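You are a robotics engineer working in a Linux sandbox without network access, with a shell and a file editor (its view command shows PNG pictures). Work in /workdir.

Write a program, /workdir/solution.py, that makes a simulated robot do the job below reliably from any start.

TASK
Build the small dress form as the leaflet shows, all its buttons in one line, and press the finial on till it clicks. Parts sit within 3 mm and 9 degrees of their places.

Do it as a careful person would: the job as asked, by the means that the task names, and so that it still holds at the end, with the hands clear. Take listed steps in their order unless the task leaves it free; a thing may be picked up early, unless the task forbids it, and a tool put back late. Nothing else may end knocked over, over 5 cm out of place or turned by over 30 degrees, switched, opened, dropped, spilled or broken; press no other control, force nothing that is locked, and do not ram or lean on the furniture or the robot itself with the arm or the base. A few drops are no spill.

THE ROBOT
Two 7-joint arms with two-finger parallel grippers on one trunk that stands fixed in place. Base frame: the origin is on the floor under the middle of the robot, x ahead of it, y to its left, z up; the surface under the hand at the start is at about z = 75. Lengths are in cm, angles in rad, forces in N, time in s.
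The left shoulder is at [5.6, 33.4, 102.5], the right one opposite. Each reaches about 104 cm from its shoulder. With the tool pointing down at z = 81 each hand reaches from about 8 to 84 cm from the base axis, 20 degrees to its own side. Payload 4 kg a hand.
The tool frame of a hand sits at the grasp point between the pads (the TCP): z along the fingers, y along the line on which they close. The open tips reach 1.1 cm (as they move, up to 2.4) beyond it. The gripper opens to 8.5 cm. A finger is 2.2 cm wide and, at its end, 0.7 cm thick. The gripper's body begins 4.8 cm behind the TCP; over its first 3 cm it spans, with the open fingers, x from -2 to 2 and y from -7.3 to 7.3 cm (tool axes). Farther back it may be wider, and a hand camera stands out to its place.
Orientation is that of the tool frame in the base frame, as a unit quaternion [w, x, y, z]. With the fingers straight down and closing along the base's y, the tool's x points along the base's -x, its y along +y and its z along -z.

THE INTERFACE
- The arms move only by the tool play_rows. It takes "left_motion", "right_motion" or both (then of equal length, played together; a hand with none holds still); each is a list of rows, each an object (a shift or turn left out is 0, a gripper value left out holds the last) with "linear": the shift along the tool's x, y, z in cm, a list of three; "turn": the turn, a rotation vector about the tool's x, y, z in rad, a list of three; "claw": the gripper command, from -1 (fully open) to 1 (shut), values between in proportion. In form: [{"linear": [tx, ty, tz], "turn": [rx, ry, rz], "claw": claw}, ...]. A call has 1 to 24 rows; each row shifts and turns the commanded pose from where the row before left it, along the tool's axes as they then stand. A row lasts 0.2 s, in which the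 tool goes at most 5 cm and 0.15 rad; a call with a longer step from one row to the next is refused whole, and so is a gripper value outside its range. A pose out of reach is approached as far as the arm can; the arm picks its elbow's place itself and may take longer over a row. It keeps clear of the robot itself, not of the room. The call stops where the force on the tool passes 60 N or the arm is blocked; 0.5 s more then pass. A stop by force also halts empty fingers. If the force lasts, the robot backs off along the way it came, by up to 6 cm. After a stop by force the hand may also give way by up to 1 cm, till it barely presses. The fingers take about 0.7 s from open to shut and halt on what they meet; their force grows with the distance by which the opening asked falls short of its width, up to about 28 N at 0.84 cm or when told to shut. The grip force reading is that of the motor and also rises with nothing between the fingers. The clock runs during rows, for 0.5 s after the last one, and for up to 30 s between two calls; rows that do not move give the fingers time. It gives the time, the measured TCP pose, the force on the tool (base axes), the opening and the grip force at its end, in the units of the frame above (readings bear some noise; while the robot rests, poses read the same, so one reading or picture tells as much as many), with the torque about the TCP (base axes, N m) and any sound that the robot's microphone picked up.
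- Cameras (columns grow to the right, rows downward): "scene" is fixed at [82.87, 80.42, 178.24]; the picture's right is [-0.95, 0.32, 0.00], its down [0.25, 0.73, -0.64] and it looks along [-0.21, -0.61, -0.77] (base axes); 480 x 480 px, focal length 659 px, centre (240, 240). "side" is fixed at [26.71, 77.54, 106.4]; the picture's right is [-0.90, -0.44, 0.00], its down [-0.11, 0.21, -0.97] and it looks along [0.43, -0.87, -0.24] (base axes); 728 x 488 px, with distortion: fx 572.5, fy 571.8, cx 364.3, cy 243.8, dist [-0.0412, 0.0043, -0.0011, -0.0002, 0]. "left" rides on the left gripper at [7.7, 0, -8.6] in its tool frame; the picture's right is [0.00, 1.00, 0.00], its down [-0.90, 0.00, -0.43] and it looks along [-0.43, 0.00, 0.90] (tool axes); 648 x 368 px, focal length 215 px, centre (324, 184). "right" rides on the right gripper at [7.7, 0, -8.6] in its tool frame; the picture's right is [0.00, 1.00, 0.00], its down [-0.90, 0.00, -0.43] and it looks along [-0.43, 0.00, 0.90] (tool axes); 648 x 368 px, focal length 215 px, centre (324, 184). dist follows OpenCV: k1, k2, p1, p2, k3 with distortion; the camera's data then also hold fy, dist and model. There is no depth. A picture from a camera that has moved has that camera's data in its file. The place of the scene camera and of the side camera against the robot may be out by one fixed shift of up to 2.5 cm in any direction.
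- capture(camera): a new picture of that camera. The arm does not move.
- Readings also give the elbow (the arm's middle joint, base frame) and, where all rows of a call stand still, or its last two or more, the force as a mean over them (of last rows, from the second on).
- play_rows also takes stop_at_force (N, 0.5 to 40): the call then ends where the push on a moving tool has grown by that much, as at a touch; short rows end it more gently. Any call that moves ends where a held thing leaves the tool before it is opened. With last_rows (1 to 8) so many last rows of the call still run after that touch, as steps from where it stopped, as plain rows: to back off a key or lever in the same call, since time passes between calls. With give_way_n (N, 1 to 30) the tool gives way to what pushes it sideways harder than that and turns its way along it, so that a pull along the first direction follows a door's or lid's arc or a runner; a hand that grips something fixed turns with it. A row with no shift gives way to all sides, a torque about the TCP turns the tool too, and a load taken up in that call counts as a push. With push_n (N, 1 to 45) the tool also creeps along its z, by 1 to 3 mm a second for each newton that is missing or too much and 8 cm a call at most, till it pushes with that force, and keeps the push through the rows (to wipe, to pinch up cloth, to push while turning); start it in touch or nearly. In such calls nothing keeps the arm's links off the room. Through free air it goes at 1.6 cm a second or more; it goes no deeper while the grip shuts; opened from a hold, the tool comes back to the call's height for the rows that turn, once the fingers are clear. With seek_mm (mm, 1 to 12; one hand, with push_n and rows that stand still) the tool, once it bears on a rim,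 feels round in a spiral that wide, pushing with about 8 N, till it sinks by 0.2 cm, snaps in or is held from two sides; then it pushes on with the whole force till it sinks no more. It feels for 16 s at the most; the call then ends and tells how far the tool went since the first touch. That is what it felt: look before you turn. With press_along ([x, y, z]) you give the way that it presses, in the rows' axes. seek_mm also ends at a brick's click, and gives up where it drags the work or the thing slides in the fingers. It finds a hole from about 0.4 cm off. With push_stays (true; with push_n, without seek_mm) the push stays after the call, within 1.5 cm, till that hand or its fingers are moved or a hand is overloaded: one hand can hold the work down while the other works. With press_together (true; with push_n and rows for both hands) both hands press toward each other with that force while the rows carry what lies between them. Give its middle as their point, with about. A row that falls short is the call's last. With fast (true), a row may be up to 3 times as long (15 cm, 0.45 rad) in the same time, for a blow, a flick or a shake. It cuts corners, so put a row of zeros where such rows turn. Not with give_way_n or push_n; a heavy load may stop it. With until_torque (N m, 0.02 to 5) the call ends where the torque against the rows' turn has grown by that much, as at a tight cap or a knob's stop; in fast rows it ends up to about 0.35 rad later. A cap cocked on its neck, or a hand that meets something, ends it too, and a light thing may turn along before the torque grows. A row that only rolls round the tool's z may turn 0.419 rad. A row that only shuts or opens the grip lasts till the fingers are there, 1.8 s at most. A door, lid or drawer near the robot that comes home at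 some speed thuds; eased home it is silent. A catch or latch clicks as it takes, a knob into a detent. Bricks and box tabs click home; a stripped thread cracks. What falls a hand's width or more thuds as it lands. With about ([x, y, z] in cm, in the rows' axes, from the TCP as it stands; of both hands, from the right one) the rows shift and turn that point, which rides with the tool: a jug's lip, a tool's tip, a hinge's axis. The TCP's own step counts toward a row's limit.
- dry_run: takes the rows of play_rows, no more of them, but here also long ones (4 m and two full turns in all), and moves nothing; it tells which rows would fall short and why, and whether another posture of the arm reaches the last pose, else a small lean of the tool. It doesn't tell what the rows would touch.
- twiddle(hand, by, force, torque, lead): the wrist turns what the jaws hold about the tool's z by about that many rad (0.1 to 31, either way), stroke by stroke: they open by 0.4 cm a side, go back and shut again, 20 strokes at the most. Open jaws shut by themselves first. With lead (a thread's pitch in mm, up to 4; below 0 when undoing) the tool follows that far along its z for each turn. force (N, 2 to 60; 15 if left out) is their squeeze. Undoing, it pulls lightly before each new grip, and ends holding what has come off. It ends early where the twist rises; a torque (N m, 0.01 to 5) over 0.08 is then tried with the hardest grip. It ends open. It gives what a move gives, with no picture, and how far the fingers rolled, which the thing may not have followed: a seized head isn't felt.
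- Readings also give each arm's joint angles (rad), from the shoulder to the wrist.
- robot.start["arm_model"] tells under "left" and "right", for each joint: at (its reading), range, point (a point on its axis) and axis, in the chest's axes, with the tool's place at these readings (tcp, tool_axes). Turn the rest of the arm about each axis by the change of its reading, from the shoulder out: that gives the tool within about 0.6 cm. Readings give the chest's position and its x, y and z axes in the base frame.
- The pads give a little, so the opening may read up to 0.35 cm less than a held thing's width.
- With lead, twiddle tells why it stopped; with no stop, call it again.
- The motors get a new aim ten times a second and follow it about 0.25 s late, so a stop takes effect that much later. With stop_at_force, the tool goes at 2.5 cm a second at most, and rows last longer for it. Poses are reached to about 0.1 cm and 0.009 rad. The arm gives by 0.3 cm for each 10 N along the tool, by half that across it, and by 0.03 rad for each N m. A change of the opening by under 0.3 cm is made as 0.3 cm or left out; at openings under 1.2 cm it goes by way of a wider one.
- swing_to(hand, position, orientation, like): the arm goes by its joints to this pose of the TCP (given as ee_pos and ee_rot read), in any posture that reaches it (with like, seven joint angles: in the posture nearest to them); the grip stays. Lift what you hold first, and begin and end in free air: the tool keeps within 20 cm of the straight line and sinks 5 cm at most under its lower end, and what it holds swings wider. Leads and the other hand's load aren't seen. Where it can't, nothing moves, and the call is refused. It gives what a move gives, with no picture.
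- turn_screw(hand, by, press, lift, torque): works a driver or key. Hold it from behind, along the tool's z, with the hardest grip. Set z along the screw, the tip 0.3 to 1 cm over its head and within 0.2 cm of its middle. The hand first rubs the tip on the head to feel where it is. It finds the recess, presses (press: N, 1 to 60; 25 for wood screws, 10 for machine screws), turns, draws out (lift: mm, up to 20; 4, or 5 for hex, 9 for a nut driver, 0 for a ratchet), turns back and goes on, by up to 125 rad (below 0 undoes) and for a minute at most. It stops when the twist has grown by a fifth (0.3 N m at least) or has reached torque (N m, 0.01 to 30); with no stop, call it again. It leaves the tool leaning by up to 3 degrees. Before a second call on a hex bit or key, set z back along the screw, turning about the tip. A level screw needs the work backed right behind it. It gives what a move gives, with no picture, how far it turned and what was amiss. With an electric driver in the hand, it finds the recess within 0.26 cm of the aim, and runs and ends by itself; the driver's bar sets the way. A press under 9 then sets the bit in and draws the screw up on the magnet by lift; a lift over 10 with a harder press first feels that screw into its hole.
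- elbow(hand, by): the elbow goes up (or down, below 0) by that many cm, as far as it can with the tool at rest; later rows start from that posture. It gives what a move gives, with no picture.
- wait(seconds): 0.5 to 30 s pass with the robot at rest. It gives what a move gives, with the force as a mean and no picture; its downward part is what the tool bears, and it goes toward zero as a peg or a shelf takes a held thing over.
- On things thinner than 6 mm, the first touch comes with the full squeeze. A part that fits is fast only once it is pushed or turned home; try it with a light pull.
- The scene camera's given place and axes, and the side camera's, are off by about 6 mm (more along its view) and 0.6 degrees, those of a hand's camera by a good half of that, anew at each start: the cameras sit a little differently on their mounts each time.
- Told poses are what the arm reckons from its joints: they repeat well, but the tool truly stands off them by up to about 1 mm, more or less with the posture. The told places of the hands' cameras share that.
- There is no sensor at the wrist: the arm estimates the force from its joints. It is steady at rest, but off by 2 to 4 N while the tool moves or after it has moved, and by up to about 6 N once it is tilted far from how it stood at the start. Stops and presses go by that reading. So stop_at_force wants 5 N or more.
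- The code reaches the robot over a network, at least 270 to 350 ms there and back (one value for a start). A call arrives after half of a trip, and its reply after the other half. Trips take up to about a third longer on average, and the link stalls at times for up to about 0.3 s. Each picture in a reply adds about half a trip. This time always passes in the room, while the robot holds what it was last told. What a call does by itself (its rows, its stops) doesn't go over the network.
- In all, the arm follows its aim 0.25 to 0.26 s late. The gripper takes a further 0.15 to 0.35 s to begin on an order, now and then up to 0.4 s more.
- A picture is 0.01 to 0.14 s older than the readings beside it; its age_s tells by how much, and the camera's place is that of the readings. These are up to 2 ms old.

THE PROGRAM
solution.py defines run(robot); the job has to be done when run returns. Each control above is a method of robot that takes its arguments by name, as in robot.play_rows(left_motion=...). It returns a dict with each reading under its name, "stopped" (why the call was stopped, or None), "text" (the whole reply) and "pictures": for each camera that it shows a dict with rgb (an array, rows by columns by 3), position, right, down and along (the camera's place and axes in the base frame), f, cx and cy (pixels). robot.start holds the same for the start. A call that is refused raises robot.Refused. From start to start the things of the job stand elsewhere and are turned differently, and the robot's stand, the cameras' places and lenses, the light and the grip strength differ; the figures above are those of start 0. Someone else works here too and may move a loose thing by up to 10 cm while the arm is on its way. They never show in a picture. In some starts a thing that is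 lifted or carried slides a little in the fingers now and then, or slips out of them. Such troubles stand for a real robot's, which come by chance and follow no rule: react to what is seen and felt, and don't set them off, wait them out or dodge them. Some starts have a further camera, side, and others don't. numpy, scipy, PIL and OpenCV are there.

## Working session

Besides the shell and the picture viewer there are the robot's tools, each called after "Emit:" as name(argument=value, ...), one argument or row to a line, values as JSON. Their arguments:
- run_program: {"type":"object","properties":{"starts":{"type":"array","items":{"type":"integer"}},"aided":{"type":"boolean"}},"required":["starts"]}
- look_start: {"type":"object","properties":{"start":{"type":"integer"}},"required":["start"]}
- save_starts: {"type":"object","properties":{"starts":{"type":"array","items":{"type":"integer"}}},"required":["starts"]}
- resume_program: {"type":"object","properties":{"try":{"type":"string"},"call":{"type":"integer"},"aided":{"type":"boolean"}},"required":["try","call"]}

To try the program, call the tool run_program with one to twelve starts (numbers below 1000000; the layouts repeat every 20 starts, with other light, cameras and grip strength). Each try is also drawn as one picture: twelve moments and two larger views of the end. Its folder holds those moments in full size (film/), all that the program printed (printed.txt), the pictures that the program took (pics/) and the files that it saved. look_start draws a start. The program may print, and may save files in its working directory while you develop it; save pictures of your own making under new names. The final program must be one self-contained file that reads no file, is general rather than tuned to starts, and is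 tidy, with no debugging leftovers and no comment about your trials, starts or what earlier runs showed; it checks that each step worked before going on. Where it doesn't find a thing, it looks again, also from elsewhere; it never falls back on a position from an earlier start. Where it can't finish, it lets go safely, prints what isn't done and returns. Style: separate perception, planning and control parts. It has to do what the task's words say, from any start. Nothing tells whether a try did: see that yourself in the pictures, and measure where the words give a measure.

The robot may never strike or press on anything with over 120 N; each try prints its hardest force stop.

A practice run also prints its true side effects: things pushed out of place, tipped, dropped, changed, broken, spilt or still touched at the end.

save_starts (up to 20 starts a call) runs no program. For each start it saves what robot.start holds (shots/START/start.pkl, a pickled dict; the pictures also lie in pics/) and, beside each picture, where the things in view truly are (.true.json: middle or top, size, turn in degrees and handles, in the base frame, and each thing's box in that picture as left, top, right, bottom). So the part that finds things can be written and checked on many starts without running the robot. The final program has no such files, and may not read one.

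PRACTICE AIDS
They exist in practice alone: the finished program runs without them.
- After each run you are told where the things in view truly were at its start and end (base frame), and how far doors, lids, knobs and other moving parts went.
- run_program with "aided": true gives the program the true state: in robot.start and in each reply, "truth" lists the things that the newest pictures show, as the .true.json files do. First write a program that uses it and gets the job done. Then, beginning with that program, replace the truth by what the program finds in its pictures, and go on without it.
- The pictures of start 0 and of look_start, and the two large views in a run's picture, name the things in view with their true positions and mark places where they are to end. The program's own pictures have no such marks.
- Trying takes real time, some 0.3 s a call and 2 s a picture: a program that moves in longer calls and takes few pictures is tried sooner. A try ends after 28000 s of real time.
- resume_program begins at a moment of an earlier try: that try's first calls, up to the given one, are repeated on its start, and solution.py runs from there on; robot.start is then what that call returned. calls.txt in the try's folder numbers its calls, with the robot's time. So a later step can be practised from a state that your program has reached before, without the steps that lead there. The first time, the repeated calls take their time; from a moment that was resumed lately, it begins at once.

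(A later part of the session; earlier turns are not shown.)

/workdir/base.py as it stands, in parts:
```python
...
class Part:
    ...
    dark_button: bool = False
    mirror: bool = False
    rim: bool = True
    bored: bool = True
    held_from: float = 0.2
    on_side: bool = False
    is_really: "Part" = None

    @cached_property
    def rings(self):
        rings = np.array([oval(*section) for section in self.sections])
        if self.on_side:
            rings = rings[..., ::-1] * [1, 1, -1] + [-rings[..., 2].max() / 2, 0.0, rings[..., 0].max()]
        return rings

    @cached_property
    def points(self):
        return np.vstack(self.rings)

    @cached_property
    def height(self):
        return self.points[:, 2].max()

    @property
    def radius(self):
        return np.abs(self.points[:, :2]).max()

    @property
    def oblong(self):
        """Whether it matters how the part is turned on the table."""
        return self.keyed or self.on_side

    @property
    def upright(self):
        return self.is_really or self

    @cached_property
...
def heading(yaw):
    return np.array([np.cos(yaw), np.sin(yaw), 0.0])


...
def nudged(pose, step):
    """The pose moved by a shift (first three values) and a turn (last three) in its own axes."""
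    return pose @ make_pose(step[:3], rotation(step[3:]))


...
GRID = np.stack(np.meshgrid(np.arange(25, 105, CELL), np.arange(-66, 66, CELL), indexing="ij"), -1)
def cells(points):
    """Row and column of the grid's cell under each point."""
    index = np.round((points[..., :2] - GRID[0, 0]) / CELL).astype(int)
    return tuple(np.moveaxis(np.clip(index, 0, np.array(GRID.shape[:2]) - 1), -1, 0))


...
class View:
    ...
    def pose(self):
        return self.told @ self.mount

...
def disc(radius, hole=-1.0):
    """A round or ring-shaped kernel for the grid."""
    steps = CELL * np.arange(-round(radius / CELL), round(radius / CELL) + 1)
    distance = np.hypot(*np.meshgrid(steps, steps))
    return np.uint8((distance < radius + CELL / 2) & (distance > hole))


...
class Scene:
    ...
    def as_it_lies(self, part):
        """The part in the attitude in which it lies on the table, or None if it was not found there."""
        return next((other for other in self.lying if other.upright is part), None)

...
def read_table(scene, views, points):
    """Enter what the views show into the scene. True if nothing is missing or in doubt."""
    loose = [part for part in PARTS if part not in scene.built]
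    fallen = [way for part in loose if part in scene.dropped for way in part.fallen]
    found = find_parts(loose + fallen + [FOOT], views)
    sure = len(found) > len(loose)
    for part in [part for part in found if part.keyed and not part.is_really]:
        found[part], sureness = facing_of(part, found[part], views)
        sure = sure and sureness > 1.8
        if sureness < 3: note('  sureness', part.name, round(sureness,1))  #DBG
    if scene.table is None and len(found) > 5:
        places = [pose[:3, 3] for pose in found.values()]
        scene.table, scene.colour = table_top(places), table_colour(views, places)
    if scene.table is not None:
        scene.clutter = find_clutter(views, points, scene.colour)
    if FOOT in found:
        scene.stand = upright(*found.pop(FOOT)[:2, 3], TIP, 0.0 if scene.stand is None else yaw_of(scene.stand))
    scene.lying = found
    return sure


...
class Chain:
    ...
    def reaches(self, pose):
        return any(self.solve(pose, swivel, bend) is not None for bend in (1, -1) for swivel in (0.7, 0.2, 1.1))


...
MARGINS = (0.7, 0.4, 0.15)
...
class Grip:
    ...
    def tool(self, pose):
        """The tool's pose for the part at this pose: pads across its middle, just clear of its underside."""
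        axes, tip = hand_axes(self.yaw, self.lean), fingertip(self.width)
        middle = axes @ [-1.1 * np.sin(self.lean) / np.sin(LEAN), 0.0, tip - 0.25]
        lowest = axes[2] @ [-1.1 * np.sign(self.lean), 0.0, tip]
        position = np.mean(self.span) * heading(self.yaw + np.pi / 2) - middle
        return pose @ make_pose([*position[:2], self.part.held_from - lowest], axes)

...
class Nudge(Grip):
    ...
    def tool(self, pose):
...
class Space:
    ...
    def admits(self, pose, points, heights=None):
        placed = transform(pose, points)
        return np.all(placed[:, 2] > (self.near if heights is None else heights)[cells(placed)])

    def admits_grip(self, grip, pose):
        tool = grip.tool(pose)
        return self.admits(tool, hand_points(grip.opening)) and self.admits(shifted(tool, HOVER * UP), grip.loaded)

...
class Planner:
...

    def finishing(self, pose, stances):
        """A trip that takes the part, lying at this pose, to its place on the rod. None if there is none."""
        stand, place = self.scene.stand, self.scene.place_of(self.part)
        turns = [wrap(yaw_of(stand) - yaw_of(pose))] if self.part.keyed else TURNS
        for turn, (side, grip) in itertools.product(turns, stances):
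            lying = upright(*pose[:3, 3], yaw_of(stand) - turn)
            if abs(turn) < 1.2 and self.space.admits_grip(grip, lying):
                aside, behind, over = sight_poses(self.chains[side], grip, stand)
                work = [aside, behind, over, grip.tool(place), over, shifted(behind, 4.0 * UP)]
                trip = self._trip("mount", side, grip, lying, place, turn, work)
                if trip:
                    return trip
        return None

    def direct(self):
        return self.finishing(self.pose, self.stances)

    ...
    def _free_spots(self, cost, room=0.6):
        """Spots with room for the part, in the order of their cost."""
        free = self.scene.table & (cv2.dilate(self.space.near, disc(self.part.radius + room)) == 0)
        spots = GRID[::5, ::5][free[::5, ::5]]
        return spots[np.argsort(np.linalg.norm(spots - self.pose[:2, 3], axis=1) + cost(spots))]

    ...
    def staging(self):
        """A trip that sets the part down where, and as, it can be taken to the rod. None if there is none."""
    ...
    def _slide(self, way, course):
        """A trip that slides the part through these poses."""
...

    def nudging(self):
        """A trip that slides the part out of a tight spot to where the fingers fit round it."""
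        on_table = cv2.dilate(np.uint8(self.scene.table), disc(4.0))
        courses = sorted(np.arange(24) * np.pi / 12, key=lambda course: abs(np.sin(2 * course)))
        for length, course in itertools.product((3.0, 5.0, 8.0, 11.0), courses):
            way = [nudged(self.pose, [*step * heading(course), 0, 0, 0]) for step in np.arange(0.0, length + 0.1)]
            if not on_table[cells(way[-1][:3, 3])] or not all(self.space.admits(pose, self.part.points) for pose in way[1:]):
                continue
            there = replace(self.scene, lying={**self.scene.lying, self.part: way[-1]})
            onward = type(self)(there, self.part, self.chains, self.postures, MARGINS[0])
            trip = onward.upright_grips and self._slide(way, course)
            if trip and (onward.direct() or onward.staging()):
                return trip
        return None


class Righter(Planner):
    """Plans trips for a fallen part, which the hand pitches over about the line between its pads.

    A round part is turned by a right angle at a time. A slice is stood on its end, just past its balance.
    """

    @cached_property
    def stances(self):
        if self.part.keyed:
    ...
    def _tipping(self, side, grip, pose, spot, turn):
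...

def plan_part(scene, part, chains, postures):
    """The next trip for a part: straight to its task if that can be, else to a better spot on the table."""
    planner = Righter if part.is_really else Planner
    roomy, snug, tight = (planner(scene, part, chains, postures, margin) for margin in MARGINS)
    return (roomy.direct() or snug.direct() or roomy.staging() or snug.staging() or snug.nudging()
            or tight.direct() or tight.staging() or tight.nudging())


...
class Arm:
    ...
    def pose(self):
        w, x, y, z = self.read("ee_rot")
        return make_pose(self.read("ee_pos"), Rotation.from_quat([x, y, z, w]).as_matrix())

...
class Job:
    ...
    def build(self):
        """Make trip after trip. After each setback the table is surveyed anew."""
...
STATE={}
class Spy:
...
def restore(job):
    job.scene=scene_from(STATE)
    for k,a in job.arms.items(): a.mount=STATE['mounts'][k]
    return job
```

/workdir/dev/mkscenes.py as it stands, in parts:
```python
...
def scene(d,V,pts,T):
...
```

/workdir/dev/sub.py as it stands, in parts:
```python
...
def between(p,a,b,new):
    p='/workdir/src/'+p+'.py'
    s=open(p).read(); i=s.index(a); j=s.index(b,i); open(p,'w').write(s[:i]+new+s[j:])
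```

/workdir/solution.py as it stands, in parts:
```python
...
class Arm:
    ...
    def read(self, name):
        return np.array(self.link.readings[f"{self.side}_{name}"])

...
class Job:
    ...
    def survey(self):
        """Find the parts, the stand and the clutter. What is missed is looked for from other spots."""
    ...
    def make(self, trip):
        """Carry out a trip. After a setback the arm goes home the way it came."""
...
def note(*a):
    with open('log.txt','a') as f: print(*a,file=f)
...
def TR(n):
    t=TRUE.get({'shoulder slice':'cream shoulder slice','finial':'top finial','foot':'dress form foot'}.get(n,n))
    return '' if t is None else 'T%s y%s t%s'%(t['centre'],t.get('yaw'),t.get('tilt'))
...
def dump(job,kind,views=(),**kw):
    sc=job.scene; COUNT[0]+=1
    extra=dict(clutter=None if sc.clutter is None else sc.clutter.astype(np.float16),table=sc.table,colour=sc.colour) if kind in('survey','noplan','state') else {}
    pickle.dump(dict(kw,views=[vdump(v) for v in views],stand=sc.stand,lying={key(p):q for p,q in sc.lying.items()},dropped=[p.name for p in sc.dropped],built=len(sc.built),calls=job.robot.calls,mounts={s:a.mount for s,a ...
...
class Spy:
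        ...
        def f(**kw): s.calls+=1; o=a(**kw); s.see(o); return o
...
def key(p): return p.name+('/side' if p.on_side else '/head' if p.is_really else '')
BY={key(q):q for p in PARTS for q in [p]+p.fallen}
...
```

```bash
cd /workdir && cat dev/hooks.py dev/evaltip.py dev/evalplan.py ep.sh mk.sh res.py sum.sh dev/x_red.py dev/runs.py dev/sub.py
```

```text
import pickle, time
DEBUG={}; TRUE={}; COUNT=[0]
np.set_printoptions(precision=2,suppress=True,linewidth=200)
def note(*a):
    with open('log.txt','a') as f: print(*a,file=f)
def P(p): return '[%.2f %.2f %.2f y%.1f t%.1f]'%(*p[:3,3],np.degrees(yaw_of(p)),np.degrees(tilt_of(p)))
def D(p): return '<%.2f %.2f %.2f | %.1f %.1f %.1f>'%(*p[:3,3],*np.degrees(rotation_vector(p[:3,:3])))
def TR(n):
    t=TRUE.get({'shoulder slice':'cream shoulder slice','finial':'top finial','foot':'dress form foot'}.get(n,n))
    return '' if t is None else 'T%s y%s t%s'%(t['centre'],t.get('yaw'),t.get('tilt'))
def vdump(v): return ({'rgb':cv2.imencode('.png',v.rgb)[1],'right':v.told[:3,0],'down':v.told[:3,1],'along':v.told[:3,2],'position':v.told[:3,3],'f':v.focal,'cx':v.centre[0]+.5,'cy':v.centre[1]+.5},v.tool,v.opening,v.mount)
def vload(d): return View({**d[0],'rgb':cv2.imdecode(d[0]['rgb'],1)},*d[1:])
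def dump(job,kind,views=(),**kw):
    sc=job.scene; COUNT[0]+=1
    extra=dict(clutter=None if sc.clutter is None else sc.clutter.astype(np.float16),table=sc.table,colour=sc.colour) if kind in('survey','noplan','state') else {}
    pickle.dump(dict(kw,views=[vdump(v) for v in views],stand=sc.stand,lying={key(p):q for p,q in sc.lying.items()},dropped=[p.name for p in sc.dropped],built=len(sc.built),calls=job.robot.calls,mounts={s:a.mount for s,a in job.arms.items()},truth=dict(TRUE),joints={s:a.read('joint angles') for s,a in job.arms.items()},**extra),open('d%03d_%s.pkl'%(COUNT[0],kind),'wb'))
STATE={}
class Spy:
    def __init__(s,r):
        s.r=r; s.calls=STATE.get('calls',0); s.start={**STATE.get('start',{}),**r.start}; s.see(r.start); pickle.dump({k:v for k,v in s.start.items() if k!='pictures'},open('start.pkl','wb'))
    def see(s,o):
        for t in o.get('truth') or []: TRUE[t['name']]=t
    def __getattr__(s,k):
        a=getattr(s.r,k)
        if k=='Refused': return a
        def f(**kw): s.calls+=1; o=a(**kw); s.see(o); return o
        return f
def key(p): return p.name+('/side' if p.on_side else '/head' if p.is_really else '')
BY={key(q):q for p in PARTS for q in [p]+p.fallen}
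def scene_from(d): return Scene(d['stand'],d['clutter'].astype(float),d['table'],d['colour'],{BY[n]:q for n,q in d['lying'].items()},PARTS[:d['built']],{BY[n] for n in d.get('dropped',[])})
def restore(job):
    job.scene=scene_from(STATE)
    for k,a in job.arms.items(): a.mount=STATE['mounts'][k]
    return job
from dev.evalplan import *
rng=np.random.default_rng(int(sys.argv[1]))
for s in list(SC)[int(sys.argv[1])::2]:
    S=start(s%20); C={k:Chain(S,k) for k in('left','right')}; out=[]; worst=0
    for n in ('turned column/side','blue slice/head','pink slice/head','shoulder slice/head','neck piece/head','neck piece/side','finial/side'):
        q=BY[n]; p=q.upright; sc=scene_of(s); k=PARTS.index(p); sc.built=PARTS[:k]
        for b in sc.built: sc.lying.pop(b)
        pose=sc.lying.pop(p); sc.lying[q]=nudged(pose,[0,0,0,0,0,rng.uniform(-3.14,3.14)*(not p.keyed)])
        Q={k:C[k].solve(home_pose(C[k],hand_axes(3.*C[k].sign)),.7,1) for k in C}; o=''
        for k in range(5):
            t0=time.time(); tr=plan_trip(sc,p,C,Q); worst=max(worst,time.time()-t0)
            if tr is None: o+='FAIL'; break
            if tr.task=='tip': o+=tr.side[0].upper()+'%.1f^%.1f'%(tr.grip.lean,transform(tr.goal,q.points)[:,2].min()-TABLE); break
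            g=tr.grip.part; o+=('<%s>'%g.name[:4] if g is not q else '')+tr.side[0]+('PUSH' if tr.task=='nudge' else ''); sc.lying[g]=tr.goal
        out.append(o)
    print(s,'%.1fs'%worst,' '.join(out),flush=True)
import sys; sys.path.insert(0,'/workdir')
from dev.data import *; from truth import *
SC=pickle.load(open('/workdir/scenes.pkl','rb'))
def scene_of(s):
    d=SC[s]; return Scene(d['stand'],d['clutter'].astype(float),table_top(d['places']),None,{BY[n]:p for n,p in d['lying'].items()})
if __name__=='__main__':
  for s in list(SC)[int(sys.argv[1])::2]:
    S=start(s%20); C={k:Chain(S,k) for k in('left','right')}; sc=scene_of(s)
    Q={k:C[k].solve(home_pose(C[k],hand_axes(3.*C[k].sign)),.7,1) for k in C}; out=[]; worst=0
    for p in PARTS:
        o=''
        for k in range(6):
            if p not in sc.lying: break
            t0=time.time(); tr=plan_trip(sc,p,C,Q); worst=max(worst,time.time()-t0)
            if tr is None: o+='FAIL'; break
            Q[tr.side]=C[tr.side].solve(tr.outward[-1],.7,np.sign(tr.posture[5]))
            if Q[tr.side] is None: Q[tr.side]=tr.posture
            if tr.task=='mount': o+=tr.side[0].upper()+'%d'%(np.degrees(yaw_of(sc.stand)+tr.grip.yaw)%360)+('+' if tr.posture[5]>0 else ''); break
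            q=tr.grip.part; o+=('<%s>'%q.name[:6] if q is not p else '')+tr.side[0]+('PUSH%.0f'%gap_between(tr.source,tr.goal)[0] if isinstance(tr.grip,Nudge) else '')+('(%.2f)'%tr.grip.lean if tr.grip.lean else '')+('*' if q.keyed and abs(np.sin(tr.grip.yaw))>.1 else ''); sc.lying[q]=tr.goal
        sc.lying.pop(p,None); sc.built.append(p); out.append(o)
    tr=plan_trip(sc,FINIAL,C,Q); out.append('P'+(tr.side[0]+'%d%+d'%(np.degrees(yaw_of(sc.stand)+tr.grip.yaw)%360,np.sign(tr.posture[5])) if tr else 'FAIL'))
    print(s,'%.1fs'%worst,' '.join(out),flush=True)
export OMP_NUM_THREADS=1 OPENBLAS_NUM_THREADS=1; (python dev/evalplan.py 0 > /tmp/a.txt 2>&1 & python dev/evalplan.py 1 > /tmp/b.txt 2>&1; wait); cat /tmp/a.txt /tmp/b.txt
cd /workdir; cat src/*.py dev/hooks.py > base.py; cp base.py solution.py
"""res.py RUN DUMPNO [extra.py]: solution.py that resumes from that dump"""
import sys,glob,pickle,zlib,base64,os
os.system('sh /workdir/mk.sh')
d=glob.glob('/workdir/runs/%s*'%sys.argv[1])[0]
S=pickle.load(open(glob.glob(d+'/d%03d_*'%int(sys.argv[2]))[0],'rb')); 
if 'clutter' not in S:
    V=pickle.load(open(sorted(f for f in glob.glob(d+'/d*_s[ut][ra]*') if int(f.split('/d')[-1][:3])<=int(sys.argv[2]))[-1],'rb')); S.update({k:V[k] for k in('clutter','table','colour')})
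    if 'mounts' not in S: S['mounts']={'right':V['views'][0][3],'left':V['views'][6][3]}
S['start']={'arm_model':pickle.load(open(d+'/start.pkl','rb'))['arm_model']}; S.pop('views'); print('call',S.get('calls'))
open('/workdir/solution.py','a').write('\nimport zlib,base64\nSTATE.update(pickle.loads(zlib.decompress(base64.b64decode(%r))))\n'%base64.b64encode(zlib.compress(pickle.dumps(S)))+(open(sys.argv[3]).read() if sys.argv[3:] else ''))
for d in /workdir/runs/$1*; do echo "== ${d##*/}"; grep -E "SETBACK|RETRY|^  press|blocked|heard|short|swing off| nudge | tip |sureness|survey|^rod \[|  ! " $d/log.txt | grep -v "hand): touch" | cut -c1-${2:-170}; done

def run(robot):
    robot = Spy(robot); job = restore(Job(robot)); part = BY['red slice']; sc = job.scene
    chains = {s: a.chain for s, a in job.arms.items()}; postures = {s: a.read("joint angles") for s, a in job.arms.items()}
    trip = plan_trip(sc, part, chains, postures); arm = job.arms[trip.side]; g = trip.grip
    note(trip.side, g.lean, g.yaw)
    arm.swing(trip.posture); arm.set_fingers(g.opening); arm.move(*trip.inward)
    for dz, squeeze, lean in ((0,1.6,0),(-0.2,1.6,0),(0,0.6,0),(-0.2,0.6,0),(0,1.6,0.3),(-0.2,1.6,0.3),(-0.35,1.6,0),(0,1.6,0),(-0.2,1.6,0),(0,0.6,0)):
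        try:
            g = Grip(part, trip.grip.yaw, lean)
            arm.move(shifted(g.tool(sc.lying[part]), HOVER*UP))
            tool = shifted(g.tool(job.spot(arm, part, sc.lying[part])), dz*UP)
            job.descend(arm, tool); out=['z%.2f'%(arm.pose-tool)[2,3], 'f%.0f'%arm.read('ft_force')[2]]
            arm.set_fingers(g.width - squeeze); out += [arm.opening, 'F%.0f'%arm.read('grasp_force')]
            arm.move(shifted(tool, 2.0*UP)); out.append(arm.opening)
            for k in range(4):
                job.link.call('wait', seconds=1.5); out.append(arm.opening)
            for k in range(2):
                arm.move(shifted(tool, [0,-3,2.0])); arm.move(shifted(tool, [0,0,2.0])); out.append(arm.opening)
            arm.look(); t=TRUE['red slice']; out += [t['centre'][2]-75.8-(arm.pose-tool)[2,3], t['tilt']]
            arm.feel(tool, step=0.2); arm.set_fingers(g.opening); arm.move(shifted(tool, HOVER*UP))
            note('X', dz, squeeze, lean, *[round(x,2) if isinstance(x,float) else x for x in out])
        except Setback as e:
            note('X', dz, squeeze, lean, out, e); arm.set_fingers(g.opening); arm.move(shifted(tool, HOVER*UP))
import sys; sys.path.insert(0,'/workdir')
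from base import *; from mont import *
import glob,os
def dumps(run,kind=''):
    for f in sorted(glob.glob('/workdir/runs/%s*/d*%s.pkl'%(run,kind))):
        d=pickle.load(open(f,'rb')); d['views']=[vload(v) for v in d['views']]; d['file']=f[14:]; yield d
def draw(v,segs,pose,im=None,s=3,col=(0,0,255)):
    if im is None: im=up(gam(v.rgb[...,::-1]),s)
    for a,b in (v.project(transform(pose,segs))+.5)*s-.5: cv2.line(im,tuple(np.round(a*4).astype(int)),tuple(np.round(b*4).astype(int)),col,1,cv2.LINE_AA,2)
    return im
def crop(im,v,pt,r,s=3):
    c=((v.project(np.array(pt))+.5)*s).astype(int); im=cv2.copyMakeBorder(im,r,r,r,r,0); c=np.clip(c,0,[im.shape[1]-2*r,im.shape[0]-2*r]); return im[c[1]:c[1]+2*r,c[0]:c[0]+2*r]
def sub(p,a,b):
    p='/workdir/src/'+p+'.py'
    s=open(p).read(); assert s.count(a)==1,(p,a,s.count(a)); open(p,'w').write(s.replace(a,b))
def between(p,a,b,new):
    p='/workdir/src/'+p+'.py'
    s=open(p).read(); i=s.index(a); j=s.index(b,i); open(p,'w').write(s[:i]+new+s[j:])
```

```bash
cd /workdir && sh mk.sh && export OMP_NUM_THREADS=1 OPENBLAS_NUM_THREADS=1 && (python -m dev.evaltip 0 > /tmp/a.txt 2>&1 & python -m dev.evaltip 1 > /tmp/b.txt 2>&1; wait); cat /tmp/a.txt /tmp/b.txt
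```

```text
Still running in the background as job /tmp/bash_jobs.1000/2ae69c419c1b (pid 5284).
```

```bash
cat /tmp/a.txt /tmp/b.txt; ls /tmp/bash_jobs.1000/2ae69c419c1b; ps aux | grep evaltip | head
```

```text
40 6.9s rL-0.5^0.2 L1.0^0.0 lL1.0^0.6 L1.0^0.0 L-0.5^0.5 lPUSHrR-0.5^1.1 rR-0.5^0.5
42 49.2s L-0.5^0.2 L1.0^0.0 L1.0^0.6 lL1.0^0.0 L-0.5^0.5 L-0.5^1.1 lPUSHR-0.5^0.5
44 0.3s L-0.5^0.2 L1.0^0.0 L1.0^0.6 R1.0^0.0 L-0.5^0.5 lL-0.5^1.1 L-0.5^0.5
46 5.6s L-0.5^0.2 L1.0^0.0 L1.0^0.6 L1.0^0.0 lL-0.5^0.5 L-0.5^1.1 R-0.5^0.5
48 114.0s <shou>lR-0.5^0.2 <shou>lL1.0^0.0 <shou>llL1.0^0.6 R1.0^0.0 rPUSHrR-0.5^0.5 FAIL rR-0.5^0.5
13 43.0s R-0.5^0.2 <neck>rlL1.0^0.0 <neck>rlL1.0^0.6 <neck>rlL1.0^0.0 rR-0.5^0.5 FAIL rR-0.5^0.5
35 988.3s R-0.5^0.2 L1.0^0.0 lL1.0^0.6 L1.0^0.0 lPUSHR-0.5^0.5 FAIL rR-0.5^0.5
39 1.1s R-0.5^0.2 L1.0^0.0 lL1.0^0.6 L1.0^0.0 L-0.5^0.5 lL-0.5^1.1 rR-0.5^0.5
41 63.1s L-0.5^0.2 <neck>llL1.0^0.0 <neck>lL1.0^0.6 <neck>lL1.0^0.0 FAIL FAIL R-0.5^0.5
43 121.1s rL-0.5^0.2 lL1.0^0.0 lL1.0^0.6 L1.0^0.0 FAIL FAIL R-0.5^0.5
45 5.3s R-0.5^0.2 L1.0^0.0 lL1.0^0.6 lPUSHlL1.0^0.0 rR-0.5^0.5 rR-0.5^1.1 R-0.5^0.5
47 218.9s rL-0.5^0.2 lL1.0^0.0 L1.0^0.6 lL1.0^0.0 lPUSHR-0.5^0.5 lR1.0^0.8 R1.0^0.1
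49 14.7s <shou>llL-0.5^0.2 <shou>llL1.0^0.0 <shou>llL1.0^0.6 R1.0^0.0 L-0.5^0.5 L-0.5^1.1 rR-0.5^0.5
31 0.5s R-0.5^0.2 L1.0^0.0 lL1.0^0.6 L1.0^0.0 L-0.5^0.5 L-0.5^1.1 lPUSHL-0.5^0.5
37 0.9s R-0.5^0.2 lL1.0^0.0 L1.0^0.6 L1.0^0.0 L-0.5^0.5 lL-0.5^1.1 L-0.5^0.5
pid
rc
stderr
stdout
waiter
agent     5315  0.0  0.0   4320  2672 ?        S    16:00   0:00 grep evaltip
```

```bash
cd /workdir && python - <<'E'
from dev.sub import *
between('42_plan','    def nudging(self):','class Righter', '''    def _slides(self):
        """Trips that slide the part to where the fingers fit round it, each with a planner for going on from there."""
        on_table = cv2.dilate(np.uint8(self.scene.table), disc(4.0))
        courses = sorted(np.arange(24) * np.pi / 12, key=lambda course: abs(np.sin(2 * course)))
        for length, course in itertools.product((3.0, 5.0, 8.0, 11.0), courses):
            way = [nudged(self.pose, [*step * heading(course), 0, 0, 0]) for step in np.arange(0.0, length + 0.1)]
            if on_table[cells(way[-1][:3, 3])] and all(self.space.admits(pose, self.part.points) for pose in way[1:]):
                there = replace(self.scene, lying={**self.scene.lying, self.part: way[-1]})
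                onward = type(self)(there, self.part, self.chains, self.postures, MARGINS[0])
                trip = onward.upright_grips and self._slide(way, course)
                if trip:
                    yield trip, onward

    def nudging(self):
        """A trip that slides the part out of a tight spot. None if there is none."""
        slides = itertools.islice(self._slides(), 6)
        return next((trip for trip, onward in slides if onward.direct() or onward.staging()), None)


''')
between('42_plan','    def finishing(self, pose, stances):\n        """A trip that turns over','def plan_part', '''    @cached_property
    def _roomy_spots(self):
        """A few spots toward the middle of the table with room for the part to topple."""
        middle, spots = GRID[self.scene.table].mean(0), []
        for spot in self._free_spots(lambda spots: 2 * np.linalg.norm(spots - middle, axis=1), 1.5):
            if len(spots) < 6 and all(np.linalg.norm(spot - other) > 6 for other in spots):
                spots.append(spot)
        return spots

    def finishing(self, pose, stances):
        """A trip that turns over the part, lying at this pose. None if there is none."""
        for side, grip in stances:
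            if self.chains[side].reaches(grip.tool(pose)) and self.space.admits_grip(grip, pose):
                for turn, spot in itertools.product((0.0, 0.8, -0.8), self._roomy_spots):
                    trip = self._tipping(side, grip, pose, spot, turn)
                    if trip:
                        return trip
        return None


''')
E
tail -n 30 runs/017_start9/log.txt | cut -c1-200; ls runs/017_start9 | tail -n 22
```

```text
  spot shoulder slice moved [0.21 0.  ] score 0.87 0.88 [54.90 25.38 75.00 y85.2 t0.0] T[55.0, 25.5, 76.0] y85.0 h2.1
  grip 3.82 3.69 28.9 [-1.2  0.1  4.1]
    ! 1407.6 {} stopped in row 6 (right hand): the held thing left the tool; the commanded pose is now the measured one
    short right 15.56 0.006 [ 0.18  0.91 -0.53  1.51  1.99 -0.5  -1.1 ]
SETBACK 1422.2 the right arm fell short: stopped in row 6 (right hand): the held thing left the tool; the commanded pose is now the measured one
survey 1623.0 missing ['shoulder slice']
rod fits [(0.7, 87), (0.69, 84), (0.68, 92), (0.62, 148), (0.61, 136), (0.61, 124)]
rod [64.77 0.91 99.54 y86.3 t0.1] 0.68 T[64.7, 0.9, 87.2] y-94.0 h24.5
  mounted <0.08 -0.06 -0.11 | 0.1 0.0 -1.0> 0.42 0.15 T[56.6, 22.5, 76.0] y52.0 h2.1 T[64.7, 0.9, 87.2] y-94.0 h24.5
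SETBACK 1663.7 no way was found to the shoulder slice
survey 1859.9 missing ['shoulder slice']
rod fits [(0.69, 87), (0.69, 84), (0.66, 92), (0.62, 148), (0.62, 136), (0.62, 122)]
rod [64.78 0.92 99.55 y86.6 t0.1] 0.67 T[64.7, 0.9, 87.2] y-94.0 h24.5
  mounted <0.08 -0.07 -0.10 | 0.1 0.0 -1.2> 0.41 0.14 T[56.6, 22.5, 76.0] y52.0 h2.1 T[64.7, 0.9, 87.2] y-94.0 h24.5
SETBACK 1900.7 no way was found to the shoulder slice
survey 2096.4 missing ['shoulder slice']
rod fits [(0.69, 86), (0.68, 91), (0.68, 84), (0.63, 147), (0.62, 136), (0.62, 123)]
rod [64.77 0.93 99.53 y85.5 t0.1] 0.68 T[64.7, 0.9, 87.2] y-94.0 h24.5
  mounted <0.06 -0.05 -0.05 | 0.1 0.1 -1.1> 0.43 0.16 T[56.6, 22.5, 76.0] y52.0 h2.1 T[64.7, 0.9, 87.2] y-94.0 h24.5
SETBACK 2137.6 no way was found to the shoulder slice
survey 2333.4 missing ['shoulder slice']
rod fits [(0.69, 86), (0.68, 84), (0.67, 91), (0.61, 136), (0.61, 122), (0.6, 159)]
rod [64.78 0.92 99.55 y85.9 t0.1] 0.67 T[64.7, 0.9, 87.2] y-94.0 h24.5
  mounted <0.07 -0.05 -0.03 | 0.1 0.1 -1.0> 0.42 0.15 T[56.6, 22.5, 76.0] y52.0 h2.1 T[64.7, 0.9, 87.2] y-94.0 h24.5
SETBACK 2374.4 no way was found to the shoulder slice
survey 2570.5 missing ['shoulder slice']
rod fits [(0.69, 86), (0.68, 91), (0.68, 83), (0.62, 148), (0.61, 136), (0.61, 123)]
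rod [64.77 0.91 99.54 y85.6 t0.1] 0.67 T[64.7, 0.9, 87.2] y-94.0 h24.5
  mounted <0.08 -0.04 -0.07 | 0.1 0.1 -1.1> 0.43 0.15 T[56.6, 22.5, 76.0] y52.0 h2.1 T[64.7, 0.9, 87.2] y-94.0 h24.5
SETBACK 2611.5 no way was found to the shoulder slice
d076_survey.pkl
d077_rod.pkl
d078_noplan.pkl
d079_survey.pkl
d080_rod.pkl
d081_noplan.pkl
d082_survey.pkl
d083_rod.pkl
d084_noplan.pkl
d085_survey.pkl
d086_rod.pkl
d087_noplan.pkl
d088_survey.pkl
d089_rod.pkl
d090_noplan.pkl
film
film.png
log.txt
pics
printed.txt
solution.py
start.pkl
```

```bash
cd /workdir && python - <<'E'
from dev.sub import *
sub('33_find','''    scene.lying = found
    return sure''','''    scene.lying = found
    scene.dropped.update(part for part in loose if not scene.as_it_lies(part))
    return sure''')
E
cat > dev/x_sv.py <<'E'

def run(robot):
    robot = Spy(robot); job = restore(Job(robot)); job.scene.dropped.add(job.scene.next_part); STATE.clear(); job.build()
E
python res.py 017_start9 78 dev/x_sv.py
```

```text
call 769
```

Emit:
resume_program(
  try="017_start9",
  call=769,
  aided=true,
)

```text
start 9: the program ran to its end; ended at 2983 s after 611 calls; force stops 0; side effects: none; picture: runs/019_start9/film.png
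truly, at the start (base frame, cm): dress form foot middle [64.7, 0.8, 87.2], turned -94.0 degrees; turned column middle [73.9, 11.6, 76.6], turned 60.0 degrees; hip disc middle [52.9, -6.4, 75.4], turned 2.0 degrees; blue slice middle [64.1, 33.1, 75.8], turned -116.0 degrees; yellow slice middle [57.1, -41.7, 75.8], turned 23.0 degrees; green slice middle [48.6, 3.9, 75.8], turned -129.0 degrees; pink slice middle [66.5, 21.1, 75.8], turned 106.0 degrees; purple slice middle [54.7, -14.9, 75.8], turned -117.0 degrees; orange slice middle [48.1, 16.3, 75.8], turned 45.0 degrees; teal slice middle [50.1, -27.4, 75.8], turned -168.0 degrees; red slice middle [48.3, 29.7, 75.8], turned -164.0 degrees; cream shoulder slice middle [63.7, 11.2, 76.0], turned 174.0 degrees; neck piece middle [58.0, 18.4, 75.7], turned -17.0 degrees; neck ring middle [70.2, -38.1, 75.4], turned 27.0 degrees; top finial middle [62.1, -31.7, 76.3], turned 79.0 degrees; book middle [77.3, -20.7, 78.9], turned -96.0 degrees
truly, at the end (base frame, cm): dress form foot middle [64.7, 0.9, 87.2], turned -94.0 degrees; turned column middle [64.8, 0.9, 78.6], turned 60.0 degrees; hip disc middle [64.8, 0.9, 80.6], turned 3.0 degrees; blue slice middle [64.7, 0.9, 81.9], turned 85.0 degrees; yellow slice middle [64.7, 0.9, 83.5], turned 85.0 degrees; green slice middle [64.7, 0.8, 85.1], turned 84.0 degrees; pink slice middle [64.8, 0.9, 86.7], turned 85.0 degrees; purple slice middle [65.0, 0.9, 88.2], turned 85.0 degrees; orange slice middle [65.3, 0.8, 89.8], turned 85.0 degrees; teal slice middle [65.3, 0.9, 91.4], turned 85.0 degrees; red slice middle [65.0, 0.9, 93.0], turned 85.0 degrees; cream shoulder slice middle [64.8, 0.9, 94.9], turned 85.0 degrees; neck piece middle [64.8, 0.9, 96.6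], turned -19.0 degrees; neck ring middle [64.8, 0.9, 97.8], turned 98.0 degrees; top finial middle [64.7, 0.9, 99.8], turned 79.0 degrees
Setback: the right arm fell short: stopped in row 7 (right hand): the held thing left the tool; the commanded pose is now the measured one.
```

```bash
cd /workdir; cut -c1-190 runs/019_start9/log.txt | grep -v "hand): touch" | grep -v "^    at" | head -70
```

```text
    option shoulder slice True False 0.63 [56.56 22.49 75.00 y-126.1 t0.0] T[56.6, 22.5, 76.0] y52.0 t180
    option shoulder slice True False 0.84 [56.58 22.50 75.02 y-127.4 t0.0] T[56.6, 22.5, 76.0] y52.0 t180
survey 1861.5 missing [] fallen [('shoulder slice', False)]
rod fits [(0.69, 91), (0.68, 87), (0.67, 83), (0.62, 136), (0.62, 122), (0.6, 159)]
rod [64.78 0.93 99.52 y86.5 t0.1] 0.67 T[64.7, 0.9, 87.2] y-94.0 t0
1903.9 call 886 d 3 shoulder slice nudge right lean 0.0 yaw 6.28 to [58.40 24.89 75.02 y-127.4 t0.0]
    option shoulder slice True False 0.77 [57.86 24.05 75.01 y-129.5 t0.0] T[57.9, 24.1, 76.0] y51.0 t180
    option shoulder slice False False 0.34 [57.85 24.08 75.00 y42.6 t0.0] T[57.9, 24.1, 76.0] y51.0 t180
    option shoulder slice True False 0.82 [57.87 24.09 75.01 y50.8 t0.0] T[57.9, 24.1, 76.0] y51.0 t180
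    option shoulder slice False False 0.34 [57.88 24.09 75.00 y42.8 t0.0] T[57.9, 24.1, 76.0] y51.0 t180
survey 2135.7 missing [] fallen [('shoulder slice', False)]
rod fits [(0.67, 83), (0.66, 92), (0.66, 86), (0.62, 123), (0.61, 149), (0.61, 62)]
rod [64.78 0.91 99.55 y85.3 t0.1] 0.68 T[64.7, 0.9, 87.2] y-94.0 t0
2179.6 call 1015 d 6 shoulder slice shift left lean 0.0 yaw 3.14 to [61.00 25.50 75.00 y114.6 t0.0]
  spot shoulder slice moved [0.04 0.01] score 0.9 0.91 [57.90 24.07 75.02 y51.3 t0.0] T[57.9, 24.1, 76.0] y51.0 t180
  grip 3.82 3.6 28.9 [-2.   0.3  2.1]
  down [ 0.05  0.01 -0.04] [-1.8  0.7  3.8] 3.6
  spot shoulder slice moved [0.1 0. ] score 0.86 0.89 [61.09 25.48 75.02 y114.5 t0.0] T[61.1, 25.5, 76.0] y115.0 t180
2226.7 call 1034 d 9 shoulder slice tip left lean 1.03 yaw 0.0 to [53.27 7.74 79.98 y68.6 t114.6]
  spot shoulder slice moved [0.06 0.  ] score 0.94 0.99 [61.12 25.53 75.01 y114.6 t0.0] T[61.1, 25.5, 76.0] y115.0 t180
  grip 3.82 3.69 28.9 [-3.  -1.2  0.7]
  down [ 0.02 -0.02 -0.08] [-5.   0.1  3.1] 3.69
    option shoulder slice False False 0.65 [52.25 3.09 75.01 y73.4 t0.0] T[52.3, 3.1, 76.0] y-106.0 t0
    option shoulder slice True False 0.39 [52.33 3.15 75.00 y75.2 t0.0] T[52.3, 3.1, 76.0] y-106.0 t0
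  sureness shoulder slice 2.2
survey 2376.3 missing [] fallen []
rod fits [(0.72, 84), (0.71, 90), (0.71, 86), (0.63, 148), (0.62, 136), (0.62, 123)]
rod [64.79 0.91 99.53 y85.6 t0.1] 0.7 T[64.7, 0.9, 87.2] y-94.0 t0
2416.3 call 1125 d 13 shoulder slice shift right lean 0.0 yaw 0.0 to [52.00 3.00 75.00 y85.0 t0.0]
  spot shoulder slice moved [0.34 0.01] score 0.89 0.9 [52.05 2.81 75.02 y-106.3 t0.0] T[52.3, 3.1, 76.0] y-106.0 t0
  grip 3.82 3.69 28.8 [0.2 0.2 3.2]
  down [-0.01  0.04 -0.08] [ 0.  -1.2  3.7] 3.69
  spot shoulder slice moved [0.19 0.  ] score 0.85 0.87 [51.87 2.87 75.01 y85.2 t0.0] T[52.0, 2.8, 76.0] y85.0 t0
2469.3 call 1147 d 16 shoulder slice mount right lean 1.03 yaw 3.14 to [64.79 0.91 93.90 y85.0 t0.0]
  spot shoulder slice moved [0.16 0.01] score 0.97 0.98 [51.88 2.72 75.00 y84.7 t0.0] T[52.0, 2.8, 76.0] y85.0 t0
  grip 3.82 3.69 28.8 [-0.3  1.1  4.3]
  held <-0.01 0.10 -0.00 | 0.0 -0.4 0.1> (0.89, 0.96) 168 [63.76 -9.34 100.41 y85.5 t0.3] T[63.9, -9.2, 101.4] y86.0 t1
  stand [64.65 0.83 99.50 y85.0 t0.0] 0.84 50 T[64.7, 0.9, 87.2] y-94.0 t0
  mounted <-0.01 0.01 0.02 | -0.0 -0.1 -0.2> 0.96 0.9 T[64.8, 0.9, 94.9] y85.0 t0 T[64.7, 0.9, 87.2] y-94.0 t0
2533.7 call 1176 d 20 neck piece mount left lean 1.03 yaw 0.52 to [64.65 0.83 96.00 y85.0 t0.0]
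  spot neck piece moved [0.12 0.  ] score 0.94 0.95 [58.06 18.49 75.00 y85.0 t0.0] T[58.0, 18.4, 75.7] y-17.0 t0
  grip 2.62 2.51 28.6 [-2.6  0.6 -0.1]
  held <-0.01 -0.05 0.01 | 0.1 0.1 0.0> (0.93, 0.93) 179 [62.57 5.50 100.49 y85.0 t0.3] T[62.5, 5.5, 101.2] y-18.0 t0
  stand [64.83 0.89 99.50 y85.0 t0.0] 0.78 118 T[64.7, 0.9, 87.2] y-94.0 t0
  mounted <0.01 -0.04 0.00 | -0.0 0.0 0.0> 0.79 0.77 T[64.8, 0.8, 96.6] y-18.0 t0 T[64.7, 0.9, 87.2] y-94.0 t0
2593.5 call 1204 d 24 neck ring shift right lean -0.25 yaw 6.02 to [61.00 -21.00 75.00 y-6.9 t0.0]
  spot neck ring moved [0.09 0.  ] score 0.65 0.75 [70.09 -38.21 75.00 y-64.2 t0.0] T[70.2, -38.1, 75.4] y27.0 t0
  grip 3.06 2.94 28.4 [-0.7 -0.2  2.2]
  down [-0.02  0.03 -0.02] [-1.7 -1.3  2.7] 2.94
  spot neck ring moved [0.01 0.  ] score 0.55 1.0 [61.00 -21.01 75.00 y-6.9 t0.0] T[61.1, -20.9, 75.4] y83.0 t0
2643.9 call 1224 d 27 neck ring mount right lean 1.03 yaw 1.57 to [64.83 0.89 97.40 y85.0 t0.0]
  spot neck ring moved [0.17 0.  ] score 0.64 1.0 [60.83 -20.98 75.00 y85.0 t0.0] T[61.1, -20.9, 75.4] y83.0 t0
  grip 3.06 3.01 29.0 [-2.8 -0.1  1.9]
    ! 2672.2 {'heard': 'thud'} stopped in row 7 (right hand): the held thing left the tool; the commanded pose is now the measured one
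    short right 7.6 0.001 [-0.05  0.96 -1.28  2.04 -1.08 -1.55  1.  ]
SETBACK 2686.2 the right arm fell short: stopped in row 7 (right hand): the held thing left the tool; the commanded pose is now the measured one
    option neck ring False False 0.56 [61.03 -16.37 75.00 y-58.6 t0.0] T[61.2, -16.3, 75.4] y98.0 t0
    option neck ring True True 0.3 [60.94 -16.46 75.00 y-95.4 t0.0] T[61.2, -16.3, 75.4] y98.0 t0
survey 2789.4 missing [] fallen []
rod fits [(0.71, 91), (0.7, 103), (0.7, 78), (0.69, 137), (0.69, 121), (0.68, 165)]
rod [64.79 0.92 99.53 y90.1 t0.1] 0.69 T[64.7, 0.9, 87.2] y-94.0 t0
2828.3 call 1311 d 31 neck ring mount right lean 1.03 yaw 1.57 to [64.79 0.92 97.40 y85.0 t0.0]
  spot neck ring moved [0.04 0.  ] score 0.68 1.0 [61.01 -16.34 75.01 y85.0 t0.0] T[61.2, -16.3, 75.4] y98.0 t0
  grip 3.06 2.94 29.1 [-4.2  0.2  4.4]
  held <-0.04 -0.02 -0.00 | 0.0 -0.0 0.0> (0.88, 0.92) 149 [59.37 1.32 100.50 y85.4 t0.5] T[59.6, 1.4, 100.9] y98.0 t1
  stand [64.57 0.87 99.50 y85.0 t0.0] 0.77 61 T[64.7, 0.9, 87.2] y-94.0 t0
  mounted <0.02 -0.03 0.00 | 0.0 0.0 0.0> 0.92 0.52 T[64.8, 0.9, 97.8] y98.0 t0 T[64.7, 0.9, 87.2] y-94.0 t0
2886.0 call 1338 d 35 finial mount right lean 1.03 yaw 1.57 to [64.57 0.87 98.30 y85.0 t0.0]
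  spot finial moved [0.08 0.  ] score 0.58 0.92 [61.83 -31.73 75.00 y85.0 t0.0] T[62.1, -31.7, 76.3] y79.0 t0
  grip 2.44 2.36 28.6 [-2.7 -0.2  2.6]
```

View /workdir/runs/019_start9/film.png

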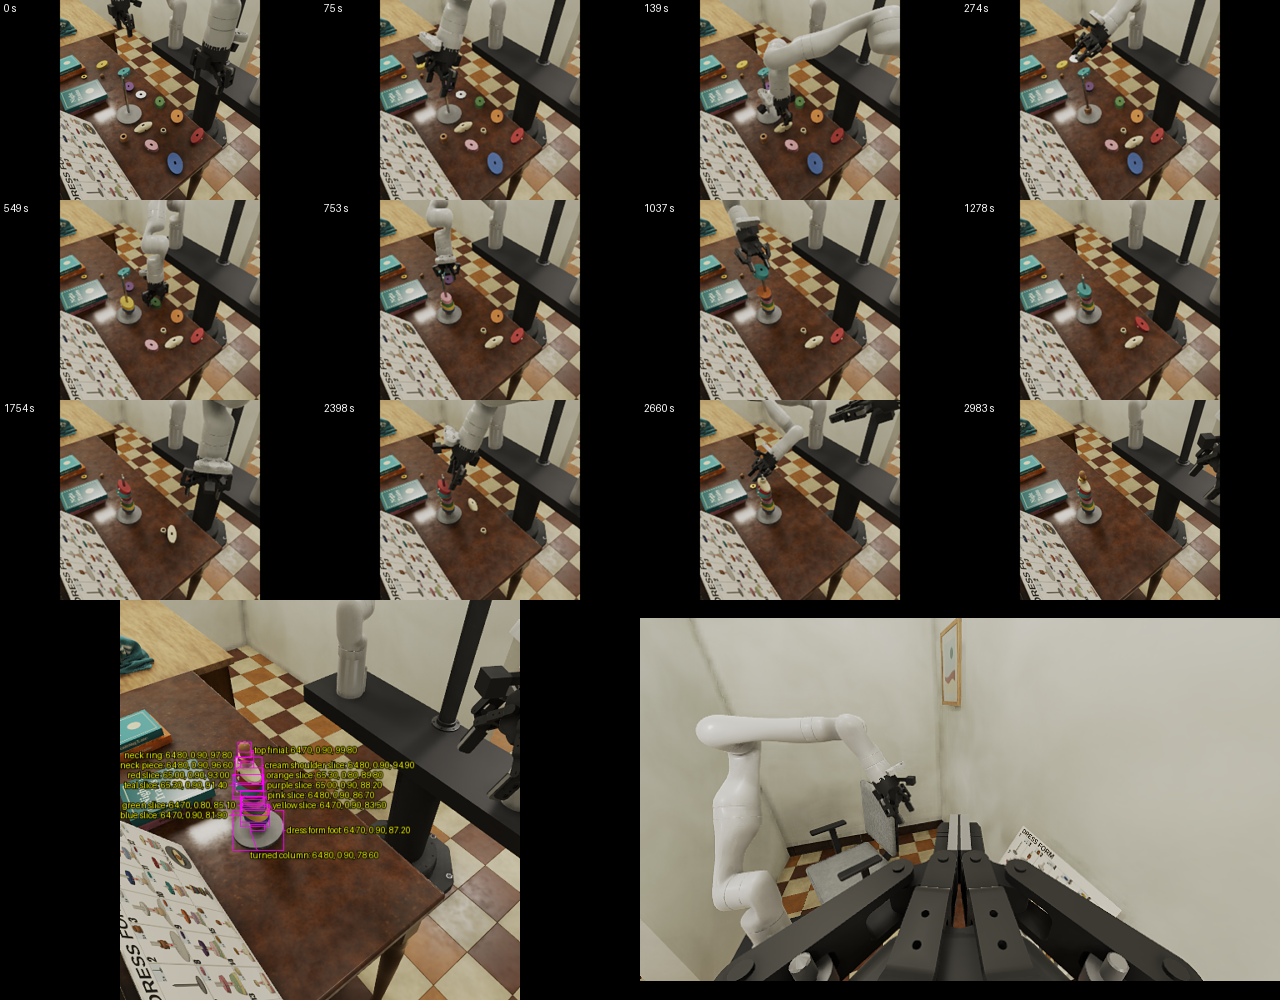

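```bash
cd /workdir && cat > dev/x_tip.py <<'E'

def run(robot):
    robot = Spy(robot); job = Job(robot); sc = job.scene; job.survey()
    def plan(f, *a):
        t0=time.time(); r=f(sc, *a, {s: a.chain for s, a in job.arms.items()}, {s: a.read("joint angles") for s, a in job.arms.items()})
        note('plan %.1f s'%(time.time()-t0)); return r
    for name in NAMES:
        part = BY[name]; fake = replace(part, is_really=part); BY[key(fake)+'x']=fake
        try:
            sc.lying[fake] = sc.lying.pop(part); sc.dropped.add(part)
            for k in range(4):
                trip = plan(plan_part, fake)
                if not trip: break
                job.make(trip)
                if trip.task == 'nudge': sc.lying[fake] = trip.goal
                if trip.task == 'tip': break
        except Setback as e: note('SETBACK', e)
        note('==== tipped', name); job.survey()
        for k in range(8):
            try:
                if not job.surveyed: job.survey()
                now = sc.as_it_lies(part)
                if now is None or not now.is_really: break
                trip = plan(plan_trip, part)
                if not trip: note('NOPLAN'); dump(job,'noplan'); break
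                job.make(trip)
            except Setback as e: note('SETBACK', e); job.surveyed = False
        note('==== end', name, now and key(now), TR(name))
E
sh mk.sh; cat dev/x_tip.py >> solution.py; echo "NAMES=['turned column','finial','blue slice','neck piece','pink slice','teal slice']" >> solution.py; python -c "import solution"
```

```text
(no output)
```

Emit:
run_program(
  starts=[11],
  aided=true,
)

```text
start 11: the program ran to its end; ended at 2990 s after 1395 calls; force stops 0; side effects: none; picture: runs/020_start11/film.png
truly, at the start (base frame, cm): dress form foot middle [67.6, 10.2, 87.2], turned 175.0 degrees; turned column middle [45.9, -10.4, 76.6], turned -159.0 degrees; hip disc middle [46.1, 8.7, 75.4], turned 82.0 degrees; blue slice middle [55.3, 32.1, 75.8], turned 55.0 degrees; yellow slice middle [43.0, -39.6, 75.8], turned -41.0 degrees; green slice middle [43.6, 18.5, 75.8], turned -169.0 degrees; pink slice middle [65.3, 24.6, 75.8], turned 175.0 degrees; purple slice middle [48.4, -2.5, 75.8], turned -44.0 degrees; orange slice middle [68.0, -3.8, 75.8], turned 89.0 degrees; teal slice middle [64.1, -35.6, 75.8], turned -78.0 degrees; red slice middle [43.0, 31.8, 75.8], turned 78.0 degrees; cream shoulder slice middle [56.7, 20.4, 76.0], turned -81.0 degrees; neck piece middle [73.5, 36.1, 75.7], turned -115.0 degrees; neck ring middle [56.2, 5.6, 75.4], turned -44.0 degrees; top finial middle [57.8, -14.4, 76.3], turned -178.0 degrees
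truly, at the end (base frame, cm): dress form foot middle [67.6, 10.2, 87.2], turned 175.0 degrees; turned column middle [49.0, -10.5, 76.6], turned 125.0 degrees; hip disc middle [46.1, 8.7, 75.4], turned 82.0 degrees; blue slice middle [53.5, 31.1, 75.8], turned 59.0 degrees; yellow slice middle [43.0, -39.6, 75.8], turned -41.0 degrees; green slice middle [43.6, 18.5, 75.8], turned -169.0 degrees; pink slice middle [56.3, -6.8, 75.8], turned 111.0 degrees; purple slice middle [48.4, -2.5, 75.8], turned -44.0 degrees; orange slice middle [68.0, -3.8, 75.8], turned 89.0 degrees; teal slice middle [45.6, -25.0, 75.8], turned -80.0 degrees; red slice middle [43.0, 31.8, 75.8], turned 78.0 degrees; cream shoulder slice middle [56.7, 20.4, 76.0], turned -81.0 degrees; neck piece middle [50.4, 22.5, 75.7], turned -23.0 degrees; neck ring middle [56.2, 5.6, 75.4], turned -44.0 degrees; top finial middle [56.5, -0.1, 76.3], turned 179.0 degrees
```

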